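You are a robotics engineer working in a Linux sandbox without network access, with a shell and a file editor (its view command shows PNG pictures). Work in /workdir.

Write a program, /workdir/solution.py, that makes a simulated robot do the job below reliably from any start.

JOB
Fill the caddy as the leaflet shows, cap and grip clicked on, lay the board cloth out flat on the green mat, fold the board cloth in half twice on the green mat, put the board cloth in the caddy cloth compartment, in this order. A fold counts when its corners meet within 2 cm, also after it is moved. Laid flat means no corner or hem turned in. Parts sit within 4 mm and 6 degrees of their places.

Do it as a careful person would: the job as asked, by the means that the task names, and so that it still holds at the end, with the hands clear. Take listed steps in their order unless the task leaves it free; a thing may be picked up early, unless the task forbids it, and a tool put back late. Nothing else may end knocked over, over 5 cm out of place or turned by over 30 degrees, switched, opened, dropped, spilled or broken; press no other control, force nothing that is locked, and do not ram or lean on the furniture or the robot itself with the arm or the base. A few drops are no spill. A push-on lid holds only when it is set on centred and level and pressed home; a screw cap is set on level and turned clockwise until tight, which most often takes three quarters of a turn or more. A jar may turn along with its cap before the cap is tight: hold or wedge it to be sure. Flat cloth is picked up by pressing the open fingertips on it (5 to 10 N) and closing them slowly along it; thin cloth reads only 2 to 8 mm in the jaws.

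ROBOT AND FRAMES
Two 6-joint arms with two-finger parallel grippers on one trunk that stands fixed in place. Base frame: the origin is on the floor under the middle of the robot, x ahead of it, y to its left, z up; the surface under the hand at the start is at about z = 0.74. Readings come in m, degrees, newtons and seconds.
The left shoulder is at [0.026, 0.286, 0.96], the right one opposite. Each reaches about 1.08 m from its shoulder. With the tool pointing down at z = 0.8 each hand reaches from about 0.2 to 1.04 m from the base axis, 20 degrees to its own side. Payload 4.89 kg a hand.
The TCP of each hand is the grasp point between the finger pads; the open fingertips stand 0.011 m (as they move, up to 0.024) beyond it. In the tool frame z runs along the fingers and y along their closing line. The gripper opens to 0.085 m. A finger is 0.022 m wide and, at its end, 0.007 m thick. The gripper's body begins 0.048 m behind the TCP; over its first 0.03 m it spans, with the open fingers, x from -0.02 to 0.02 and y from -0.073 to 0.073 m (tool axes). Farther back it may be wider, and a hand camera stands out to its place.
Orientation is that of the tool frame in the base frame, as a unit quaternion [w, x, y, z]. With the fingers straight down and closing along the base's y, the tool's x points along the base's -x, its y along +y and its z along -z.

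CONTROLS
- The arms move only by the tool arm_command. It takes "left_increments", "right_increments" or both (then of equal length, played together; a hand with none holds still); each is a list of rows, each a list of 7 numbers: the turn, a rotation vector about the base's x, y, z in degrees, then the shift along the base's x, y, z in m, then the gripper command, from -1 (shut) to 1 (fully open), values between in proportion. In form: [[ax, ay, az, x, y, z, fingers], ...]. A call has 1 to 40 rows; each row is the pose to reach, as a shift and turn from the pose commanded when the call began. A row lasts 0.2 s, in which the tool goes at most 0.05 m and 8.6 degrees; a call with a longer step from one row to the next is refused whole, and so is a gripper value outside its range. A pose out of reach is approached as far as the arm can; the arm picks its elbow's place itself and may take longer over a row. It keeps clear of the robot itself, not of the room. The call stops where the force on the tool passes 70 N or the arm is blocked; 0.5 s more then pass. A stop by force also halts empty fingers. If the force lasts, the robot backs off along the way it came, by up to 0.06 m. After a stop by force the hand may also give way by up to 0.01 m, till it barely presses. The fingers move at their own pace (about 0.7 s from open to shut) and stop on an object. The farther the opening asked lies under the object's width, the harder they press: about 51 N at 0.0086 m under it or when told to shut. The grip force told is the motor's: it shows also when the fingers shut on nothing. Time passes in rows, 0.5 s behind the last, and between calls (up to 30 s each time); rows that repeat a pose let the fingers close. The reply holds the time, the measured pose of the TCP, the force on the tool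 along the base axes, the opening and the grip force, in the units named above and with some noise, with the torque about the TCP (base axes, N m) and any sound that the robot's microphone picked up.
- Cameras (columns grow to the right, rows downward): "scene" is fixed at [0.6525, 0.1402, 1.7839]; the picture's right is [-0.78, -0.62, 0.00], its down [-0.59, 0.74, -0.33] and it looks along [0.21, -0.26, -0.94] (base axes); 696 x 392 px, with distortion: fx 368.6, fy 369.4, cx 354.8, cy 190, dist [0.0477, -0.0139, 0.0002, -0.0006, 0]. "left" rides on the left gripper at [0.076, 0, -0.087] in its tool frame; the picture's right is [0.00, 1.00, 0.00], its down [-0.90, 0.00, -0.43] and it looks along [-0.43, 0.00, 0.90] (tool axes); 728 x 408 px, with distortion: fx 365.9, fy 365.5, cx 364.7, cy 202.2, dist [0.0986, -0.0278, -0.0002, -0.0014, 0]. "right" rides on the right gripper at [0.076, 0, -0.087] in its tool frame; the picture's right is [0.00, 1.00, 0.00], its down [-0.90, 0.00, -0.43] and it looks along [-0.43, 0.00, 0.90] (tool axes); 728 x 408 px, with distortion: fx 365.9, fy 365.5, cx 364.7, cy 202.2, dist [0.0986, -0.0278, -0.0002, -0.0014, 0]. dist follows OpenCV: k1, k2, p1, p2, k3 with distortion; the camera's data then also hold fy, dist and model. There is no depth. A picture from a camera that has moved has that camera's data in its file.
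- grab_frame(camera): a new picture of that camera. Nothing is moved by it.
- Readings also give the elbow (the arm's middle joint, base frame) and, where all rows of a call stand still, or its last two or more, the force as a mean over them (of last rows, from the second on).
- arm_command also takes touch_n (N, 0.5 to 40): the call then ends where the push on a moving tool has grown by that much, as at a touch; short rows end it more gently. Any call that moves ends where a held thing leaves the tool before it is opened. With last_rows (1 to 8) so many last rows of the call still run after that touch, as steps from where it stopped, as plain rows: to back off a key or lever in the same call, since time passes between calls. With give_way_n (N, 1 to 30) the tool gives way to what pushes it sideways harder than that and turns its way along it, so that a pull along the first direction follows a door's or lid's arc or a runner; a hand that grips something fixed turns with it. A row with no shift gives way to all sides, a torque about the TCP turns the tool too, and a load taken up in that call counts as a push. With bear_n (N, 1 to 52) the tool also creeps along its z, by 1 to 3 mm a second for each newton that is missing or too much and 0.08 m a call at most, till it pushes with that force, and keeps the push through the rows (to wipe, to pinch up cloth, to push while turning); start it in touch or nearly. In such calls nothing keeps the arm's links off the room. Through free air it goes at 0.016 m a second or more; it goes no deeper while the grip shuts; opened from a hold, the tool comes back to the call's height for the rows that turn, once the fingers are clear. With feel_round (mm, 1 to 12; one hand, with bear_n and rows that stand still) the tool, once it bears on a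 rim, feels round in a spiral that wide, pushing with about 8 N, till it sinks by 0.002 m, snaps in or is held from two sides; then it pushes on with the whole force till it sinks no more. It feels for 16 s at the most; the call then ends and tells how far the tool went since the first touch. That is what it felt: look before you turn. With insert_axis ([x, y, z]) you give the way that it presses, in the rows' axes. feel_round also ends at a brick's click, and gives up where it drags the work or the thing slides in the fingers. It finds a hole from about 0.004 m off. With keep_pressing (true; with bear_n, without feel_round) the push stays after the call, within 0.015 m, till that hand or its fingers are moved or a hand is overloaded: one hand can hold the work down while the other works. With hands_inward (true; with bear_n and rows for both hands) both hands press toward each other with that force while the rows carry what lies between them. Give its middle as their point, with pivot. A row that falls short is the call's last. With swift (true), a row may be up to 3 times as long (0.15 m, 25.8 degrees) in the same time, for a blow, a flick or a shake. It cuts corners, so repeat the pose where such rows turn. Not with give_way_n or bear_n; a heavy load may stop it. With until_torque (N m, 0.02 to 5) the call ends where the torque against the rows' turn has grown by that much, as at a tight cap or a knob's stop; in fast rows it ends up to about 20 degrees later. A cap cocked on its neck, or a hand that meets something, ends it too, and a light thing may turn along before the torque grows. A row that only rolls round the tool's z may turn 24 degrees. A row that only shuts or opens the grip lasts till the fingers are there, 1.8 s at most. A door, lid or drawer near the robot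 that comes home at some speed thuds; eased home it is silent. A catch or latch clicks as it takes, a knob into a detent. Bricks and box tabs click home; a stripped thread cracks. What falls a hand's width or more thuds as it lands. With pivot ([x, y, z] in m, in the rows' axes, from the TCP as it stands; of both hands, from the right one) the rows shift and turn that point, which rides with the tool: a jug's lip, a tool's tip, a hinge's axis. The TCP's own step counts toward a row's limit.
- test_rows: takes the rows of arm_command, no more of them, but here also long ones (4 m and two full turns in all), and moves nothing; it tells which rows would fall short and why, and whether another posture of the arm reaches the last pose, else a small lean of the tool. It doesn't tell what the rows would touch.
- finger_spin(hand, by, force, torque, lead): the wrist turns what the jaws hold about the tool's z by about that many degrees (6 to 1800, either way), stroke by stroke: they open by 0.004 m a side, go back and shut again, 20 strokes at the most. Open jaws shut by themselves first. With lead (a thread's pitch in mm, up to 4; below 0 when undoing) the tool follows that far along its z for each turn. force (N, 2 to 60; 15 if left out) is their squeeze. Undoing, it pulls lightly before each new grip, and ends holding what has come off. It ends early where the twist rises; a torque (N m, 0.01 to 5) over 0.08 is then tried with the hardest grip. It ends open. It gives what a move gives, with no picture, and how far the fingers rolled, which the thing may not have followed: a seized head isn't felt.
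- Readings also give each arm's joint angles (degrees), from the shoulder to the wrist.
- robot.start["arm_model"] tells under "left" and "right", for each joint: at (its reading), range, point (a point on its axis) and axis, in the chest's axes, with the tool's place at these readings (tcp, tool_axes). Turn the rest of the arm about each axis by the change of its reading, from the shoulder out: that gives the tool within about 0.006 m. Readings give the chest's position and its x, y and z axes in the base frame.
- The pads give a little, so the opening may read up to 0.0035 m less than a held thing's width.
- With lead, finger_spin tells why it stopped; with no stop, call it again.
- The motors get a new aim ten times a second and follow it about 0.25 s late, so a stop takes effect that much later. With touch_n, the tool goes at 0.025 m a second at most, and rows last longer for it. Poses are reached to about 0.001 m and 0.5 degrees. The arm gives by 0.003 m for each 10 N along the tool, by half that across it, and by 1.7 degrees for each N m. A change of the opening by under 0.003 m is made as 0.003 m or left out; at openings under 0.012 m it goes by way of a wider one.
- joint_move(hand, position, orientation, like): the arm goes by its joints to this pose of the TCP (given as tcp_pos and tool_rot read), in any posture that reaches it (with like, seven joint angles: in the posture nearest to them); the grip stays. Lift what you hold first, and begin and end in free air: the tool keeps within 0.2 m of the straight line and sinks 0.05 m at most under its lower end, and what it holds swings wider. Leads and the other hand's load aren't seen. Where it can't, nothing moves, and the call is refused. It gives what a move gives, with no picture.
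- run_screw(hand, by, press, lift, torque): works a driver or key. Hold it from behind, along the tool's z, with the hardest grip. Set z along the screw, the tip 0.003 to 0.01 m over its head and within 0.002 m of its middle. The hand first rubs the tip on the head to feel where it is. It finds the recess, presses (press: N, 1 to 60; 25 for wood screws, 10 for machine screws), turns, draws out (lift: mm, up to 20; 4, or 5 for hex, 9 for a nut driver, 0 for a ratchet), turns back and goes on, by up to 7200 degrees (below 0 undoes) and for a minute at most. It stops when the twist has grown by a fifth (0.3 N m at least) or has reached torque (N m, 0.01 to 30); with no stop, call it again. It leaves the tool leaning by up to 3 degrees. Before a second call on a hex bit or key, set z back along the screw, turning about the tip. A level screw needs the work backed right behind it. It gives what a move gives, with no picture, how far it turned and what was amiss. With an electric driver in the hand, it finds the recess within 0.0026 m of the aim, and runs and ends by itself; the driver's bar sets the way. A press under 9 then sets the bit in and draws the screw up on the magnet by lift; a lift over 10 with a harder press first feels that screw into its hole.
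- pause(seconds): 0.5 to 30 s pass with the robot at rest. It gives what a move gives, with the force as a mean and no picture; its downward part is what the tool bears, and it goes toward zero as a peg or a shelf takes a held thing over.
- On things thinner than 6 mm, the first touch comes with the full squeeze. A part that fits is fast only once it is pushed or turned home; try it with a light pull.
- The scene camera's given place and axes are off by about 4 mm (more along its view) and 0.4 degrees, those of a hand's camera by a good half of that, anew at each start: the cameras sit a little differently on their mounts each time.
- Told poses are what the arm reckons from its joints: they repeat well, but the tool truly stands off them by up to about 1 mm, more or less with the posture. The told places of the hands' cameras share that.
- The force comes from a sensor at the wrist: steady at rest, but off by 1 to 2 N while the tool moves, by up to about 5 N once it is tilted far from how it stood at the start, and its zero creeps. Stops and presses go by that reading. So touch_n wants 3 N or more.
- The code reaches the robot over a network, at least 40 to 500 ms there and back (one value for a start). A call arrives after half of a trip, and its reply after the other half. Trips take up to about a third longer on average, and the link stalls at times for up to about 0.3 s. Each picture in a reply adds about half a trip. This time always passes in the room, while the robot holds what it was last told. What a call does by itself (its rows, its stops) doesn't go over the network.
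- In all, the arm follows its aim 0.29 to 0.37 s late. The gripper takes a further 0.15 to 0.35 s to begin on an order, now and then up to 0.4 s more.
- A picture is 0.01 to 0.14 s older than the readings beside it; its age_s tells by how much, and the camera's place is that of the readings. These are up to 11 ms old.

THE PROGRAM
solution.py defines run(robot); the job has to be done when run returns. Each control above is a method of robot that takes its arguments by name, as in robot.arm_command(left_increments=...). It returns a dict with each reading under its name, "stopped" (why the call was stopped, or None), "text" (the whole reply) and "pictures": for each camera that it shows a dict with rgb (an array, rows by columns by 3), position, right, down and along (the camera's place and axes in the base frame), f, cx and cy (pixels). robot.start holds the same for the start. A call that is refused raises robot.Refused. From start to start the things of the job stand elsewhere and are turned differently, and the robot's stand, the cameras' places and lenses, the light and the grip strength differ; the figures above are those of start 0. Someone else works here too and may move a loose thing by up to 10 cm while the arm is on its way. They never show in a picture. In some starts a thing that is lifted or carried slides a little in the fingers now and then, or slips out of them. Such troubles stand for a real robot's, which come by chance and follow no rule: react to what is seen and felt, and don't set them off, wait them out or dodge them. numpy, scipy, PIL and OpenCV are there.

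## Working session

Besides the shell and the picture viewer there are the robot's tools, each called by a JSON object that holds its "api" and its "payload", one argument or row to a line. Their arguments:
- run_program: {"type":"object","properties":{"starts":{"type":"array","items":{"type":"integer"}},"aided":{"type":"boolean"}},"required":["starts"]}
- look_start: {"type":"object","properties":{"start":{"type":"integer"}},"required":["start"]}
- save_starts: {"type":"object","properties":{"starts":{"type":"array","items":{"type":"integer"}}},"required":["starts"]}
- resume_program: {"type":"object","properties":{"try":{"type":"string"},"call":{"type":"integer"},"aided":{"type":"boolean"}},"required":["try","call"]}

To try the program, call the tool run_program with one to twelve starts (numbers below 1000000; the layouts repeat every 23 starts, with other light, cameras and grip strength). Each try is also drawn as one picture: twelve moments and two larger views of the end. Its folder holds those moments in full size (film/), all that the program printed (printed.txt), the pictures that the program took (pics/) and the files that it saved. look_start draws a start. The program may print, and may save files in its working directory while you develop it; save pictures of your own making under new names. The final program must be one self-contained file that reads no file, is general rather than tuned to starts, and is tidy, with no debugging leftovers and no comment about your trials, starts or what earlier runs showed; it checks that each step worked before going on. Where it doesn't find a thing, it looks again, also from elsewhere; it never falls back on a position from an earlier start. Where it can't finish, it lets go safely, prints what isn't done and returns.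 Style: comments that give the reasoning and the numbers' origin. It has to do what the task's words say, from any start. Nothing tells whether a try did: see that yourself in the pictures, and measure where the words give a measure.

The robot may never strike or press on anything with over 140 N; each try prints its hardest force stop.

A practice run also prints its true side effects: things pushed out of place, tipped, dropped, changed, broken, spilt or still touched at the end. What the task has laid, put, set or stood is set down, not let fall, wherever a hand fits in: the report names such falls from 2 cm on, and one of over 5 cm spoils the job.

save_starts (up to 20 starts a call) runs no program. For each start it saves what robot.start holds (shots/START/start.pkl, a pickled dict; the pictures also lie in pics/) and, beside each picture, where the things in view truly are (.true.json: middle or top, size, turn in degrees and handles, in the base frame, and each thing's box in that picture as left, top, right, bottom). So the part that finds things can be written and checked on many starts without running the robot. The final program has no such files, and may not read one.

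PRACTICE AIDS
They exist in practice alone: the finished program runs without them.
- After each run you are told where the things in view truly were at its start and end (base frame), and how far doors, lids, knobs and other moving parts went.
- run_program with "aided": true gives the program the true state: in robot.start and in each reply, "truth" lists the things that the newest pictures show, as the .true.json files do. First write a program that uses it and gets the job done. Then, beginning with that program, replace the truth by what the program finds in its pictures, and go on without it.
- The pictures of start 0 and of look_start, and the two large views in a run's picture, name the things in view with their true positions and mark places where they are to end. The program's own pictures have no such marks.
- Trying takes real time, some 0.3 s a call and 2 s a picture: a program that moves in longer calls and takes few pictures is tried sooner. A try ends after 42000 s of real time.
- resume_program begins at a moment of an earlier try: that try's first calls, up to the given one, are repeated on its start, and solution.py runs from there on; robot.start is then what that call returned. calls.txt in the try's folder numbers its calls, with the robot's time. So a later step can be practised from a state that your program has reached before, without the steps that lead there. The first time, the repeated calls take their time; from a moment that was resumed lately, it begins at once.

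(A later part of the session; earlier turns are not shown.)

{"api": "run_program", "payload": {
  "starts": [304,308,309,310,311,312,313,314,315,316,317,318],
  "aided": true
}}

```text
start 304: the program ran to its end; ended at 459 s after 272 calls; force stops 0; side effects: none; picture: runs/132_start304/film.png
truly, at the start (base frame, m): kit caddy middle [0.852, -0.216, 0.759], turned 103.0 degrees; kit pen middle [0.945, -0.528, 0.812], turned -90.0 degrees; kit pen middle [0.945, -0.436, 0.812], turned -90.0 degrees; kit pen middle [0.945, -0.574, 0.812], turned -90.0 degrees; kit pen middle [0.945, -0.482, 0.812], turned -90.0 degrees; cleaner bottle middle [0.652, -0.519, 0.798], turned 86.0 degrees; eraser pad middle [0.814, -0.468, 0.751], turned 1.0 degrees; spray cap middle [0.998, -0.539, 0.755], turned -129.0 degrees; eraser grip middle [0.866, -0.66, 0.751], turned -68.0 degrees; board cloth middle [0.836, 0.192, 0.763], its own corners [[0.731, 0.125, 0.745], [0.826, 0.184, 0.741], [0.894, 0.309, 0.743], [0.846, 0.125, 0.743]], 22% lying open; green mat top [0.835, 0.008, 0.742], turned -90.0 degrees; caddy cloth compartment top [0.903, -0.204, 0.746], turned 103.0 degrees
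truly, at the end (base frame, m): kit caddy middle [0.756, -0.299, 0.758], turned -90.0 degrees; kit pen middle [0.89, -0.218, 0.812], turned 92.0 degrees; kit pen middle [0.89, -0.254, 0.812], turned 54.0 degrees; kit pen middle [0.89, -0.29, 0.812], turned 103.0 degrees; kit pen middle [0.89, -0.326, 0.812], turned 27.0 degrees; cleaner bottle middle [0.86, -0.374, 0.803], turned -73.0 degrees; eraser pad middle [0.838, -0.267, 0.782], turned -91.0 degrees; spray cap middle [0.86, -0.374, 0.851], turned -65.0 degrees; eraser grip middle [0.838, -0.267, 0.797], turned 89.0 degrees; board cloth middle [0.836, 0.192, 0.763], its own corners [[0.731, 0.125, 0.745], [0.826, 0.184, 0.741], [0.894, 0.309, 0.743], [0.846, 0.125, 0.743]], 22% lying open; green mat top [0.835, 0.008, 0.742], turned -90.0 degrees; caddy cloth compartment top [0.704, -0.299, 0.744], turned -90.0 degrees
  tap [ 0.     -0.0015] [0.002  0.0004 0.0046]
  tap [0.     0.0015] [-0.001  -0.0005  0.0038]
  tap [-0.0015  0.    ] [-0.0003 -0.0011  0.0033]
  tap [0.0015 0.    ] [-0.0001  0.0013  0.0036]
  tap [-0.0015 -0.0015] [ 0.0017 -0.0008  0.0032]
  tap [-0.0015  0.0015] [-0.0007 -0.0018  0.0032]
  tap [ 0.0015 -0.0015] [0.0011 0.0014 0.0037]
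  tap [0.0015 0.0015] [-0.002   0.001   0.0031]
  tap [ 0.    -0.003] [0.0029 0.0008 0.0046]
  tap [0.    0.003] [-0.0025 -0.0009  0.0043]
  tap [-0.003  0.   ] [ 0.0009 -0.0034  0.0043]
  tap [0.003 0.   ] [-0.0008  0.0035  0.0037]
  tap (0, 0) [ 0.0004 -0.0005 -0.0003]
boxed in cap
boxed in cap
Looking again, because the cap has slipped.
   found cap [ 1.0334 -0.5432  0.7481] 0.0008
DONE

start 308: the program ran to its end; ended at 461 s after 228 calls; force stops 0; side effects: none; picture: runs/132_start308/film.png
truly, at the start (base frame, m): kit caddy middle [0.881, -0.304, 0.758], turned -89.0 degrees; kit pen middle [0.945, -0.528, 0.812], turned -90.0 degrees; kit pen middle [0.945, -0.436, 0.812], turned -90.0 degrees; kit pen middle [0.945, -0.574, 0.812], turned -90.0 degrees; kit pen middle [0.945, -0.482, 0.812], turned -90.0 degrees; cleaner bottle middle [0.956, -0.623, 0.798], turned 35.0 degrees; eraser pad middle [0.653, -0.49, 0.751], turned -156.0 degrees; spray cap middle [1.027, -0.49, 0.755], turned 69.0 degrees; eraser grip middle [0.789, -0.506, 0.751], turned -138.0 degrees; board cloth middle [0.882, 0.263, 0.758], its own corners [[0.772, 0.229, 0.742], [0.879, 0.228, 0.741], [0.927, 0.386, 0.745], [0.921, 0.161, 0.743]], 30% lying open; green mat top [0.835, 0.008, 0.742], turned -90.0 degrees; caddy cloth compartment top [0.829, -0.305, 0.744], turned -89.0 degrees
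truly, at the end (base frame, m): kit caddy middle [0.755, -0.3, 0.758], turned -90.0 degrees; kit pen middle [0.889, -0.218, 0.812], turned -58.0 degrees; kit pen middle [0.889, -0.254, 0.812], turned 39.0 degrees; kit pen middle [0.889, -0.29, 0.812], turned 3.0 degrees; kit pen middle [0.889, -0.326, 0.812], turned -99.0 degrees; cleaner bottle middle [0.859, -0.374, 0.803], turned -27.0 degrees; eraser pad middle [0.838, -0.267, 0.782], turned -90.0 degrees; spray cap middle [0.859, -0.374, 0.851], turned 70.0 degrees; eraser grip middle [0.838, -0.267, 0.797], turned -90.0 degrees; board cloth middle [0.882, 0.263, 0.758], its own corners [[0.772, 0.229, 0.742], [0.879, 0.228, 0.741], [0.927, 0.386, 0.745], [0.921, 0.161, 0.743]], 30% lying open; green mat top [0.835, 0.008, 0.742], turned -90.0 degrees; caddy cloth compartment top [0.703, -0.3, 0.744], turned -90.0 degrees
MOVED green pen False
  felt green pen 7 [ 0.0045 -0.0044  0.0148] [ 0.5  -0.4   7.32] 0.0156
MOVED green pen True
DONE

start 309: the program ran to its end; ended at 385 s after 201 calls; force stops 0; side effects: none; picture: runs/132_start309/film.png
truly, at the start (base frame, m): kit caddy middle [0.822, -0.1, 0.76], turned -106.0 degrees; kit pen middle [0.945, -0.428, 0.812], turned -90.0 degrees; kit pen middle [0.945, -0.336, 0.812], turned -90.0 degrees; kit pen middle [0.945, -0.474, 0.812], turned -90.0 degrees; kit pen middle [0.945, -0.382, 0.812], turned -90.0 degrees; cleaner bottle middle [1.066, -0.397, 0.798], turned -2.0 degrees; eraser pad middle [0.779, -0.343, 0.751], turned 131.0 degrees; spray cap middle [0.922, -0.547, 0.755], turned 94.0 degrees; eraser grip middle [0.724, -0.5, 0.751], turned -1.0 degrees; board cloth middle [0.864, 0.332, 0.757], its own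 corners [[0.749, 0.325, 0.741], [0.843, 0.33, 0.741], [0.994, 0.404, 0.741], [0.862, 0.266, 0.743]], 27% lying open; green mat top [0.835, 0.108, 0.742], turned -90.0 degrees; caddy cloth compartment top [0.772, -0.085, 0.746], turned -106.0 degrees
truly, at the end (base frame, m): kit caddy middle [0.754, -0.292, 0.758], turned -90.0 degrees; kit pen middle [0.888, -0.21, 0.812], turned -32.0 degrees; kit pen middle [0.888, -0.246, 0.812], turned 47.0 degrees; kit pen middle [0.888, -0.282, 0.812], turned -4.0 degrees; kit pen middle [0.888, -0.318, 0.812], turned -10.0 degrees; cleaner bottle middle [0.859, -0.367, 0.803], turned 24.0 degrees; eraser pad middle [0.837, -0.258, 0.782], turned 90.0 degrees; spray cap middle [0.859, -0.367, 0.851], turned 131.0 degrees; eraser grip middle [0.837, -0.258, 0.797], turned 90.0 degrees; board cloth middle [0.864, 0.332, 0.757], its own corners [[0.749, 0.325, 0.741], [0.843, 0.33, 0.741], [0.994, 0.404, 0.741], [0.862, 0.266, 0.743]], 27% lying open; green mat top [0.835, 0.108, 0.742], turned -90.0 degrees; caddy cloth compartment top [0.702, -0.292, 0.744], turned -90.0 degrees
NOT IN PLACE bottle
   found bottle [ 0.8597 -0.2441  0.746 ] 1.0000
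DONE

start 310: the program ran to its end; ended at 355 s after 195 calls; force stops 0; side effects: none; picture: runs/132_start310/film.png
truly, at the start (base frame, m): kit caddy middle [0.781, -0.127, 0.76], turned 167.0 degrees; kit pen middle [0.945, -0.428, 0.812], turned -90.0 degrees; kit pen middle [0.945, -0.336, 0.812], turned -90.0 degrees; kit pen middle [0.945, -0.474, 0.812], turned -90.0 degrees; kit pen middle [0.945, -0.382, 0.812], turned -90.0 degrees; cleaner bottle middle [0.87, -0.523, 0.798], turned -34.0 degrees; eraser pad middle [0.756, -0.466, 0.751], turned 89.0 degrees; spray cap middle [0.966, -0.162, 0.755], turned -58.0 degrees; eraser grip middle [1.066, -0.376, 0.751], turned -135.0 degrees; board cloth middle [0.834, 0.303, 0.76], its own corners [[0.743, 0.262, 0.743], [0.836, 0.3, 0.741], [0.885, 0.395, 0.749], [0.846, 0.228, 0.743]], 23% lying open; green mat top [0.835, 0.108, 0.742], turned -90.0 degrees; caddy cloth compartment top [0.793, -0.076, 0.746], turned 167.0 degrees
truly, at the end (base frame, m): kit caddy middle [0.756, -0.292, 0.758], turned -90.0 degrees; kit pen middle [0.89, -0.209, 0.812], turned 23.0 degrees; kit pen middle [0.89, -0.245, 0.812], turned 41.0 degrees; kit pen middle [0.891, -0.281, 0.812], turned 23.0 degrees; kit pen middle [0.891, -0.317, 0.812], turned 17.0 degrees; cleaner bottle middle [0.861, -0.365, 0.803], turned 95.0 degrees; eraser pad middle [0.838, -0.256, 0.782], turned -89.0 degrees; spray cap middle [0.861, -0.365, 0.851], turned 43.0 degrees; eraser grip middle [0.838, -0.256, 0.797], turned -89.0 degrees; board cloth middle [0.834, 0.303, 0.76], its own corners [[0.743, 0.262, 0.743], [0.836, 0.3, 0.741], [0.885, 0.395, 0.749], [0.846, 0.228, 0.743]], 23% lying open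; green mat top [0.835, 0.108, 0.742], turned -90.0 degrees; caddy cloth compartment top [0.704, -0.292, 0.744], turned -90.0 degrees
DONE

start 311: the program ran to its end; ended at 395 s after 211 calls; force stops 0; side effects: none; picture: runs/132_start311/film.png
truly, at the start (base frame, m): kit caddy middle [0.853, -0.157, 0.76], turned 156.0 degrees; kit pen middle [0.945, -0.478, 0.812], turned -90.0 degrees; kit pen middle [0.945, -0.386, 0.812], turned -90.0 degrees; kit pen middle [0.945, -0.524, 0.812], turned -90.0 degrees; kit pen middle [0.945, -0.432, 0.812], turned -90.0 degrees; cleaner bottle middle [1.102, -0.404, 0.798], turned 13.0 degrees; eraser pad middle [0.718, -0.5, 0.751], turned -18.0 degrees; spray cap middle [0.838, -0.606, 0.755], turned 59.0 degrees; eraser grip middle [0.686, -0.398, 0.751], turned -14.0 degrees; board cloth middle [0.832, 0.259, 0.759], its own corners [[0.74, 0.218, 0.743], [0.835, 0.244, 0.741], [0.939, 0.362, 0.741], [0.846, 0.171, 0.755]], 21% lying open; green mat top [0.835, 0.058, 0.742], turned -90.0 degrees; caddy cloth compartment top [0.874, -0.11, 0.746], turned 156.0 degrees
truly, at the end (base frame, m): kit caddy middle [0.755, -0.3, 0.758], turned -90.0 degrees; kit pen middle [0.889, -0.218, 0.812], turned 39.0 degrees; kit pen middle [0.889, -0.254, 0.812], turned 38.0 degrees; kit pen middle [0.889, -0.29, 0.812], turned 28.0 degrees; kit pen middle [0.89, -0.326, 0.812], turned 17.0 degrees; cleaner bottle middle [0.86, -0.373, 0.803], turned 145.0 degrees; eraser pad middle [0.837, -0.267, 0.782], turned 89.0 degrees; spray cap middle [0.86, -0.373, 0.851], turned -167.0 degrees; eraser grip middle [0.837, -0.267, 0.797], turned 89.0 degrees; board cloth middle [0.832, 0.259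, 0.759], its own corners [[0.74, 0.218, 0.743], [0.835, 0.244, 0.741], [0.939, 0.362, 0.741], [0.846, 0.171, 0.755]], 21% lying open; green mat top [0.835, 0.058, 0.742], turned -90.0 degrees; caddy cloth compartment top [0.703, -0.3, 0.744], turned -90.0 degrees
MOVED pad False
NOT IN PLACE bottle
   found bottle [ 0.742  -0.2233  0.746 ] 1.0000
DONE

start 312: the program ran to its end; ended at 308 s after 184 calls; force stops 0; side effects: none; picture: runs/132_start312/film.png
truly, at the start (base frame, m): kit caddy middle [0.765, -0.077, 0.76], turned -157.0 degrees; kit pen middle [0.945, -0.428, 0.812], turned -90.0 degrees; kit pen middle [0.945, -0.336, 0.812], turned -90.0 degrees; kit pen middle [0.945, -0.474, 0.812], turned -90.0 degrees; kit pen middle [0.945, -0.382, 0.812], turned -90.0 degrees; cleaner bottle middle [0.974, -0.558, 0.798], turned 176.0 degrees; eraser pad middle [0.7, -0.323, 0.751], turned -18.0 degrees; spray cap middle [0.797, -0.525, 0.755], turned -133.0 degrees; eraser grip middle [0.837, -0.413, 0.751], turned 146.0 degrees; board cloth middle [0.836, 0.305, 0.762], its own corners [[0.749, 0.251, 0.743], [0.848, 0.287, 0.741], [0.877, 0.395, 0.743], [0.868, 0.23, 0.743]], 19% lying open; green mat top [0.835, 0.108, 0.742], turned -90.0 degrees; caddy cloth compartment top [0.744, -0.029, 0.746], turned -157.0 degrees
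truly, at the end (base frame, m): kit caddy middle [0.756, -0.295, 0.758], turned -90.0 degrees; kit pen middle [0.89, -0.212, 0.812], turned -6.0 degrees; kit pen middle [0.89, -0.248, 0.812], turned 39.0 degrees; kit pen middle [0.889, -0.284, 0.812], turned 4.0 degrees; kit pen middle [0.89, -0.321, 0.812], turned -1.0 degrees; cleaner bottle middle [0.86, -0.368, 0.803], turned -89.0 degrees; eraser pad middle [0.838, -0.26, 0.782], turned 90.0 degrees; spray cap middle [0.86, -0.368, 0.851], turned -39.0 degrees; eraser grip middle [0.838, -0.26, 0.797], turned -90.0 degrees; board cloth middle [0.836, 0.305, 0.762], its own corners [[0.749, 0.251, 0.743], [0.848, 0.287, 0.741], [0.877, 0.395, 0.743], [0.868, 0.23, 0.743]], 19% lying open; green mat top [0.835, 0.108, 0.742], turned -90.0 degrees; caddy cloth compartment top [0.704, -0.295, 0.744], turned -90.0 degrees
DONE

start 313: the program ran to its end; ended at 334 s after 197 calls; force stops 0; side effects: none; picture: runs/132_start313/film.png
truly, at the start (base frame, m): kit caddy middle [0.879, -0.101, 0.76], turned 162.0 degrees; kit pen middle [0.945, -0.428, 0.812], turned -90.0 degrees; kit pen middle [0.945, -0.336, 0.812], turned -90.0 degrees; kit pen middle [0.945, -0.474, 0.812], turned -90.0 degrees; kit pen middle [0.945, -0.382, 0.812], turned -90.0 degrees; cleaner bottle middle [0.699, -0.504, 0.798], turned -116.0 degrees; eraser pad middle [0.641, -0.366, 0.751], turned 87.0 degrees; spray cap middle [1.026, -0.375, 0.755], turned 13.0 degrees; eraser grip middle [0.819, -0.423, 0.751], turned 100.0 degrees; board cloth middle [0.777, 0.317, 0.756], its own corners [[0.678, 0.297, 0.741], [0.766, 0.324, 0.741], [0.863, 0.415, 0.742], [0.778, 0.241, 0.743]], 28% lying open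; green mat top [0.835, 0.108, 0.742], turned -90.0 degrees; caddy cloth compartment top [0.896, -0.052, 0.746], turned 162.0 degrees
truly, at the end (base frame, m): kit caddy middle [0.756, -0.293, 0.758], turned -90.0 degrees; kit pen middle [0.89, -0.211, 0.812], turned 30.0 degrees; kit pen middle [0.89, -0.247, 0.812], turned 44.0 degrees; kit pen middle [0.89, -0.283, 0.812], turned 23.0 degrees; kit pen middle [0.89, -0.319, 0.812], turned 20.0 degrees; cleaner bottle middle [0.86, -0.366, 0.803], turned 25.0 degrees; eraser pad middle [0.838, -0.259, 0.782], turned -90.0 degrees; spray cap middle [0.86, -0.366, 0.851], turned 134.0 degrees; eraser grip middle [0.838, -0.259, 0.797], turned -90.0 degrees; board cloth middle [0.777, 0.317, 0.756], its own corners [[0.678, 0.297, 0.741], [0.766, 0.324, 0.741], [0.863, 0.415, 0.742], [0.778, 0.241, 0.743]], 28% lying open; green mat top [0.835, 0.108, 0.742], turned -90.0 degrees; caddy cloth compartment top [0.704, -0.294, 0.744], turned -90.0 degrees
Looking again, because the pad has slipped.
   found pad [ 0.8875 -0.1907  0.772 ] 1.0000
DONE

start 314: the program ran to its end; ended at 487 s after 232 calls; force stops 0; side effects: none; picture: runs/132_start314/film.png
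truly, at the start (base frame, m): kit caddy middle [0.804, -0.075, 0.76], turned -117.0 degrees; kit pen middle [0.945, -0.428, 0.812], turned -90.0 degrees; kit pen middle [0.945, -0.336, 0.812], turned -90.0 degrees; kit pen middle [0.945, -0.474, 0.812], turned -90.0 degrees; kit pen middle [0.945, -0.382, 0.812], turned -90.0 degrees; cleaner bottle middle [1.066, -0.413, 0.798], turned -94.0 degrees; eraser pad middle [0.724, -0.311, 0.751], turned 73.0 degrees; spray cap middle [0.892, -0.27, 0.755], turned 34.0 degrees; eraser grip middle [0.875, -0.367, 0.751], turned 83.0 degrees; board cloth middle [0.864, 0.303, 0.761], its own corners [[0.786, 0.222, 0.746], [0.854, 0.292, 0.741], [0.876, 0.432, 0.741], [0.848, 0.232, 0.782]], 20% lying open; green mat top [0.835, 0.108, 0.742], turned -90.0 degrees; caddy cloth compartment top [0.758, -0.052, 0.746], turned -117.0 degrees
truly, at the end (base frame, m): kit caddy middle [0.754, -0.292, 0.758], turned -90.0 degrees; kit pen middle [0.889, -0.211, 0.812], turned -17.0 degrees; kit pen middle [0.888, -0.247, 0.812], turned 42.0 degrees; kit pen middle [0.888, -0.283, 0.812], turned 4.0 degrees; kit pen middle [0.888, -0.319, 0.812], turned -6.0 degrees; cleaner bottle middle [0.859, -0.367, 0.803], turned -55.0 degrees; eraser pad middle [0.837, -0.258, 0.782], turned 90.0 degrees; spray cap middle [0.859, -0.367, 0.851], turned 67.0 degrees; eraser grip middle [0.837, -0.258, 0.797], turned 89.0 degrees; board cloth middle [0.864, 0.303, 0.761], its own corners [[0.786, 0.222, 0.746], [0.854, 0.292, 0.741], [0.876, 0.432, 0.741], [0.848, 0.232, 0.782]], 20% lying open; green mat top [0.835, 0.108, 0.742], turned -90.0 degrees; caddy cloth compartment top [0.702, -0.292, 0.744], turned -90.0 degrees
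Looking again, because the grip has slipped.
   found grip [ 0.8171 -0.2997  0.74  ] 1.0000
NOT IN PLACE bottle
   found bottle [ 0.8234 -0.1917  0.7467] 1.0000
DONE

start 315: the program ran to its end; ended at 844 s after 375 calls; force stops 0; side effects: none; picture: runs/132_start315/film.png
truly, at the start (base frame, m): kit caddy middle [0.861, -0.049, 0.76], turned -146.0 degrees; kit pen middle [0.945, -0.428, 0.812], turned -90.0 degrees; kit pen middle [0.945, -0.336, 0.812], turned -90.0 degrees; kit pen middle [0.945, -0.474, 0.812], turned -90.0 degrees; kit pen middle [0.945, -0.382, 0.812], turned -90.0 degrees; cleaner bottle middle [1.096, -0.428, 0.798], turned 85.0 degrees; eraser pad middle [0.708, -0.369, 0.751], turned -89.0 degrees; spray cap middle [1.03, -0.331, 0.755], turned 135.0 degrees; eraser grip middle [0.734, -0.497, 0.751], turned -98.0 degrees; board cloth middle [0.871, 0.356, 0.758], its own corners [[0.759, 0.333, 0.741], [0.866, 0.318, 0.742], [0.961, 0.454, 0.743], [0.857, 0.277, 0.741]], 26% lying open; green mat top [0.835, 0.108, 0.742], turned -90.0 degrees; caddy cloth compartment top [0.832, -0.006, 0.747], turned -146.0 degrees
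truly, at the end (base frame, m): kit caddy middle [0.804, -0.072, 0.76], turned -148.0 degrees; kit pen middle [0.945, -0.142, 0.813], turned -62.0 degrees; kit pen middle [0.914, -0.161, 0.813], turned -63.0 degrees; kit pen middle [0.884, -0.181, 0.813], turned -45.0 degrees; kit pen middle [0.853, -0.2, 0.813], turned -79.0 degrees; cleaner bottle middle [0.797, -0.2, 0.804], turned 89.0 degrees; eraser pad middle [0.875, -0.123, 0.784], turned -148.0 degrees; spray cap middle [0.779, -0.393, 0.755], turned -63.0 degrees; eraser grip middle [0.875, -0.123, 0.799], turned -148.0 degrees; board cloth middle [0.871, 0.356, 0.758], its own corners [[0.759, 0.333, 0.741], [0.866, 0.318, 0.742], [0.961, 0.454, 0.743], [0.857, 0.277, 0.741]], 26% lying open; green mat top [0.835, 0.108, 0.742], turned -90.0 degrees; caddy cloth compartment top [0.776, -0.028, 0.746], turned -148.0 degrees
NOT IN PLACE bottle
   found bottle [ 0.7958 -0.2     0.7462] 1.0000
Looking again, because the cap has slipped.
   found cap [ 0.9291 -0.2198  0.7517] 0.0004
  felt cap 7 [0.0014 0.0037 0.0251] [0.6  0.16 7.74] 0.0248
  felt cap 7 [0.0017 0.0043 0.025 ] [0.6  0.19 7.93] 0.0245
  felt cap 7 [0.0013 0.0047 0.0254] [0.45 0.09 7.89] 0.0239
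  felt cap 7 [0.0019 0.0042 0.0258] [0.5  0.29 7.88] 0.0239
Looking again, because the cap has slipped.
   found cap [ 0.9001 -0.394   0.7277] 0.9689
boxed in cap
boxed in cap
boxed in cap
boxed in cap
boxed in cap
Looking again, because there was no room to take the cap.
   found cap [ 0.8887 -0.3929  0.74  ] 1.0000
  felt cap 7 [ 0.0045 -0.0013  0.0252] [ 0.61 -0.09  7.95] 0.0248
  felt cap 7 [ 0.0051 -0.0028  0.0249] [0.57 0.09 7.64] 0.0248
TROUBLE the cap is not in its place

start 316: the program ran to its end; ended at 312 s after 184 calls; force stops 0; side effects: none; picture: runs/132_start316/film.png
truly, at the start (base frame, m): kit caddy middle [0.802, -0.192, 0.759], turned -113.0 degrees; kit pen middle [0.945, -0.478, 0.812], turned -90.0 degrees; kit pen middle [0.945, -0.386, 0.812], turned -90.0 degrees; kit pen middle [0.945, -0.524, 0.812], turned -90.0 degrees; kit pen middle [0.945, -0.432, 0.812], turned -90.0 degrees; cleaner bottle middle [0.94, -0.602, 0.798], turned -160.0 degrees; eraser pad middle [0.636, -0.46, 0.751], turned 87.0 degrees; spray cap middle [0.831, -0.431, 0.755], turned -4.0 degrees; eraser grip middle [0.78, -0.587, 0.751], turned 138.0 degrees; board cloth middle [0.86, 0.245, 0.763], its own corners [[0.778, 0.173, 0.745], [0.845, 0.239, 0.741], [0.872, 0.368, 0.742], [0.866, 0.179, 0.743]], 19% lying open; green mat top [0.835, 0.058, 0.742], turned -90.0 degrees; caddy cloth compartment top [0.755, -0.171, 0.745], turned -113.0 degrees
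truly, at the end (base frame, m): kit caddy middle [0.754, -0.3, 0.758], turned -90.0 degrees; kit pen middle [0.888, -0.217, 0.812], turned -48.0 degrees; kit pen middle [0.888, -0.253, 0.812], turned 42.0 degrees; kit pen middle [0.889, -0.289, 0.812], turned 3.0 degrees; kit pen middle [0.889, -0.326, 0.812], turned -4.0 degrees; cleaner bottle middle [0.859, -0.374, 0.803], turned -120.0 degrees; eraser pad middle [0.837, -0.266, 0.782], turned 90.0 degrees; spray cap middle [0.859, -0.374, 0.851], turned 30.0 degrees; eraser grip middle [0.837, -0.266, 0.797], turned -90.0 degrees; board cloth middle [0.86, 0.245, 0.763], its own corners [[0.778, 0.173, 0.745], [0.845, 0.239, 0.741], [0.872, 0.368, 0.742], [0.866, 0.179, 0.743]], 19% lying open; green mat top [0.835, 0.058, 0.742], turned -90.0 degrees; caddy cloth compartment top [0.702, -0.3, 0.744], turned -90.0 degrees
DONE

start 317: the program ran to its end; ended at 349 s after 202 calls; force stops 0; side effects: none; picture: runs/132_start317/film.png
truly, at the start (base frame, m): kit caddy middle [0.794, -0.119, 0.759], turned -112.0 degrees; kit pen middle [0.945, -0.428, 0.812], turned -90.0 degrees; kit pen middle [0.945, -0.336, 0.812], turned -90.0 degrees; kit pen middle [0.945, -0.474, 0.812], turned -90.0 degrees; kit pen middle [0.945, -0.382, 0.812], turned -90.0 degrees; cleaner bottle middle [1.045, -0.321, 0.798], turned -108.0 degrees; eraser pad middle [0.74, -0.369, 0.751], turned 91.0 degrees; spray cap middle [1.022, -0.413, 0.755], turned -68.0 degrees; eraser grip middle [0.854, -0.412, 0.751], turned -12.0 degrees; board cloth middle [0.842, 0.327, 0.762], its own corners [[0.782, 0.236, 0.747], [0.821, 0.331, 0.741], [0.87, 0.465, 0.741], [0.839, 0.269, 0.764]], 19% lying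 open; green mat top [0.835, 0.108, 0.742], turned -90.0 degrees; caddy cloth compartment top [0.746, -0.099, 0.746], turned -112.0 degrees
truly, at the end (base frame, m): kit caddy middle [0.755, -0.291, 0.758], turned -90.0 degrees; kit pen middle [0.889, -0.208, 0.812], turned -22.0 degrees; kit pen middle [0.888, -0.245, 0.812], turned 40.0 degrees; kit pen middle [0.889, -0.281, 0.812], turned 2.0 degrees; kit pen middle [0.889, -0.317, 0.812], turned -6.0 degrees; cleaner bottle middle [0.86, -0.364, 0.803], turned -83.0 degrees; eraser pad middle [0.837, -0.256, 0.782], turned 90.0 degrees; spray cap middle [0.86, -0.364, 0.851], turned -35.0 degrees; eraser grip middle [0.837, -0.256, 0.797], turned 90.0 degrees; board cloth middle [0.842, 0.327, 0.762], its own corners [[0.782, 0.236, 0.747], [0.821, 0.331, 0.741], [0.87, 0.465, 0.741], [0.839, 0.269, 0.764]], 19% lying open; green mat top [0.835, 0.108, 0.742], turned -90.0 degrees; caddy cloth compartment top [0.703, -0.291, 0.744], turned -90.0 degrees
NOT IN PLACE bottle
   found bottle [ 0.8439 -0.2269  0.7454] 1.0000
DONE

start 318: the program ran to its end; ended at 440 s after 242 calls; force stops 0; side effects: none; picture: runs/132_start318/film.png
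truly, at the start (base frame, m): kit caddy middle [0.745, -0.111, 0.76], turned -170.0 degrees; kit pen middle [0.945, -0.428, 0.812], turned -90.0 degrees; kit pen middle [0.945, -0.336, 0.812], turned -90.0 degrees; kit pen middle [0.945, -0.474, 0.812], turned -90.0 degrees; kit pen middle [0.945, -0.382, 0.812], turned -90.0 degrees; cleaner bottle middle [0.865, -0.376, 0.798], turned -69.0 degrees; eraser pad middle [1.04, -0.467, 0.751], turned -120.0 degrees; spray cap middle [0.687, -0.394, 0.755], turned 105.0 degrees; eraser grip middle [0.77, -0.488, 0.751], turned 153.0 degrees; board cloth middle [0.833, 0.367, 0.76], its own corners [[0.729, 0.318, 0.741], [0.835, 0.364, 0.741], [0.917, 0.474, 0.741], [0.836, 0.306, 0.741]], 22% lying open; green mat top [0.835, 0.108, 0.742], turned -90.0 degrees; caddy cloth compartment top [0.735, -0.06, 0.746], turned -170.0 degrees
truly, at the end (base frame, m): kit caddy middle [0.755, -0.292, 0.758], turned -90.0 degrees; kit pen middle [0.889, -0.211, 0.812], turned 5.0 degrees; kit pen middle [0.89, -0.246, 0.812], turned 40.0 degrees; kit pen middle [0.889, -0.282, 0.812], turned 7.0 degrees; kit pen middle [0.888, -0.319, 0.812], turned 4.0 degrees; cleaner bottle middle [0.859, -0.366, 0.803], turned 21.0 degrees; eraser pad middle [0.836, -0.257, 0.782], turned -90.0 degrees; spray cap middle [0.859, -0.366, 0.851], turned -160.0 degrees; eraser grip middle [0.836, -0.257, 0.797], turned -90.0 degrees; board cloth middle [0.833, 0.367, 0.76], its own corners [[0.729, 0.318, 0.741], [0.835, 0.364, 0.741], [0.917, 0.474, 0.741], [0.836, 0.306, 0.741]], 22% lying open; green mat top [0.835, 0.108, 0.742], turned -90.0 degrees; caddy cloth compartment top [0.703, -0.292, 0.744], turned -90.0 degrees
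Looking again, because the pad has slipped.
   found pad [ 1.0256 -0.4644  0.7628] -0.0289
DRAW OUT [ 0.6042 -0.7968 -0.    ] -0.0050 (np.int64(22), array([-0.015 ,  0.    ,  0.1092]), np.float64(0.006717273753881455))
Looking again, because there was no room to take the pad.
   found pad [ 1.0394 -0.4821  0.74  ] 1.0000
DONE
```

```bash
cd /workdir/runs/132_start315; ls . pics | head -150; cat printed.txt | head -50; ls *.txt
```

```text
.:
calls.txt
film
film.png
log.txt
pics
printed.txt
solution.py
v001_left.pkl
v001_left.png
v002_right.pkl
v002_right.png
v003_right.pkl
v003_right.png
v004_right.pkl
v004_right.png
v005_right.pkl
v005_right.png
v006_right.pkl
v006_right.png
v007_right.pkl
v007_right.png
v008_right.pkl
v008_right.png
v009_right.pkl
v009_right.png
v010_right.pkl
v010_right.png
v011_right.pkl
v011_right.png
v012_right.pkl
v012_right.png
v013_right.pkl
v013_right.png
v014_right.pkl
v014_right.png
v015_right.pkl
v015_right.png
v016_right.pkl
v016_right.png
v017_right.pkl
v017_right.png
v018_right.pkl
v018_right.png
v019_right.pkl
v019_right.png
v020_right.pkl
v020_right.png
v021_right.pkl
v021_right.png
v022_right.pkl
v022_right.png
v023_right.pkl
v023_right.png
v024_right.pkl
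v024_right.png
v025_right.pkl
v025_right.png
v026_right.pkl
v026_right.png
v027_right.pkl
v027_right.png
v028_right.pkl
v028_right.png
v029_right.pkl
v029_right.png
v030_right.pkl
v030_right.png
v031_right.pkl
v031_right.png
v032_right.pkl
v032_right.png
v033_right.pkl
v033_right.png
v034_right.pkl
v034_right.png
v035_right.pkl
v035_right.png
v036_right.pkl
v036_right.png
v037_right.pkl
v037_right.png
v038_right.pkl
v038_right.png
v039_right.pkl
v039_right.png
v040_right.pkl
v040_right.png
v041_right.pkl
v041_right.png
v042_right.pkl
v042_right.png
v043_right.pkl
v043_right.png
v044_right.pkl
v044_right.png
v045_right.pkl
v045_right.png
v046_right.pkl
v046_right.png
v047_right.pkl
v047_right.png
v048_right.pkl
v048_right.png
v049_right.pkl
v049_right.png
v050_right.pkl
v050_right.png
v051_right.pkl
v051_right.png
v052_right.pkl
v052_right.png
v053_right.pkl
v053_right.png
v054_right.pkl
v054_right.png
v055_right.pkl
v055_right.png
v056_right.pkl
v056_right.png
v057_right.pkl
v057_right.png
v058_right.pkl
v058_right.png
v059_right.pkl
v059_right.png
v060_right.pkl
v060_right.png
v061_right.pkl
v061_right.png
v062_right.pkl
v062_right.png
v063_right.pkl
v063_right.png
v064_right.pkl
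v064_right.png
v065_right.pkl
v065_right.png
v066_right.pkl
v066_right.png
v067_right.pkl
v067_right.png
v068_right.pkl
v068_right.png
v069_right.pkl
v069_right.png
v070_right.pkl
v070_right.png
v071_right.pkl
v071_right.png
NOT IN PLACE bottle
   found bottle [ 0.7958 -0.2     0.7462] 1.0000
Looking again, because the cap has slipped.
   found cap [ 0.9291 -0.2198  0.7517] 0.0004
  felt cap 7 [0.0014 0.0037 0.0251] [0.6  0.16 7.74] 0.0248
  felt cap 7 [0.0017 0.0043 0.025 ] [0.6  0.19 7.93] 0.0245
  felt cap 7 [0.0013 0.0047 0.0254] [0.45 0.09 7.89] 0.0239
  felt cap 7 [0.0019 0.0042 0.0258] [0.5  0.29 7.88] 0.0239
Looking again, because the cap has slipped.
   found cap [ 0.9001 -0.394   0.7277] 0.9689
boxed in cap
boxed in cap
boxed in cap
boxed in cap
boxed in cap
Looking again, because there was no room to take the cap.
   found cap [ 0.8887 -0.3929  0.74  ] 1.0000
  felt cap 7 [ 0.0045 -0.0013  0.0252] [ 0.61 -0.09  7.95] 0.0248
  felt cap 7 [ 0.0051 -0.0028  0.0249] [0.57 0.09 7.64] 0.0248
TROUBLE the cap is not in its place
calls.txt
log.txt
printed.txt
```

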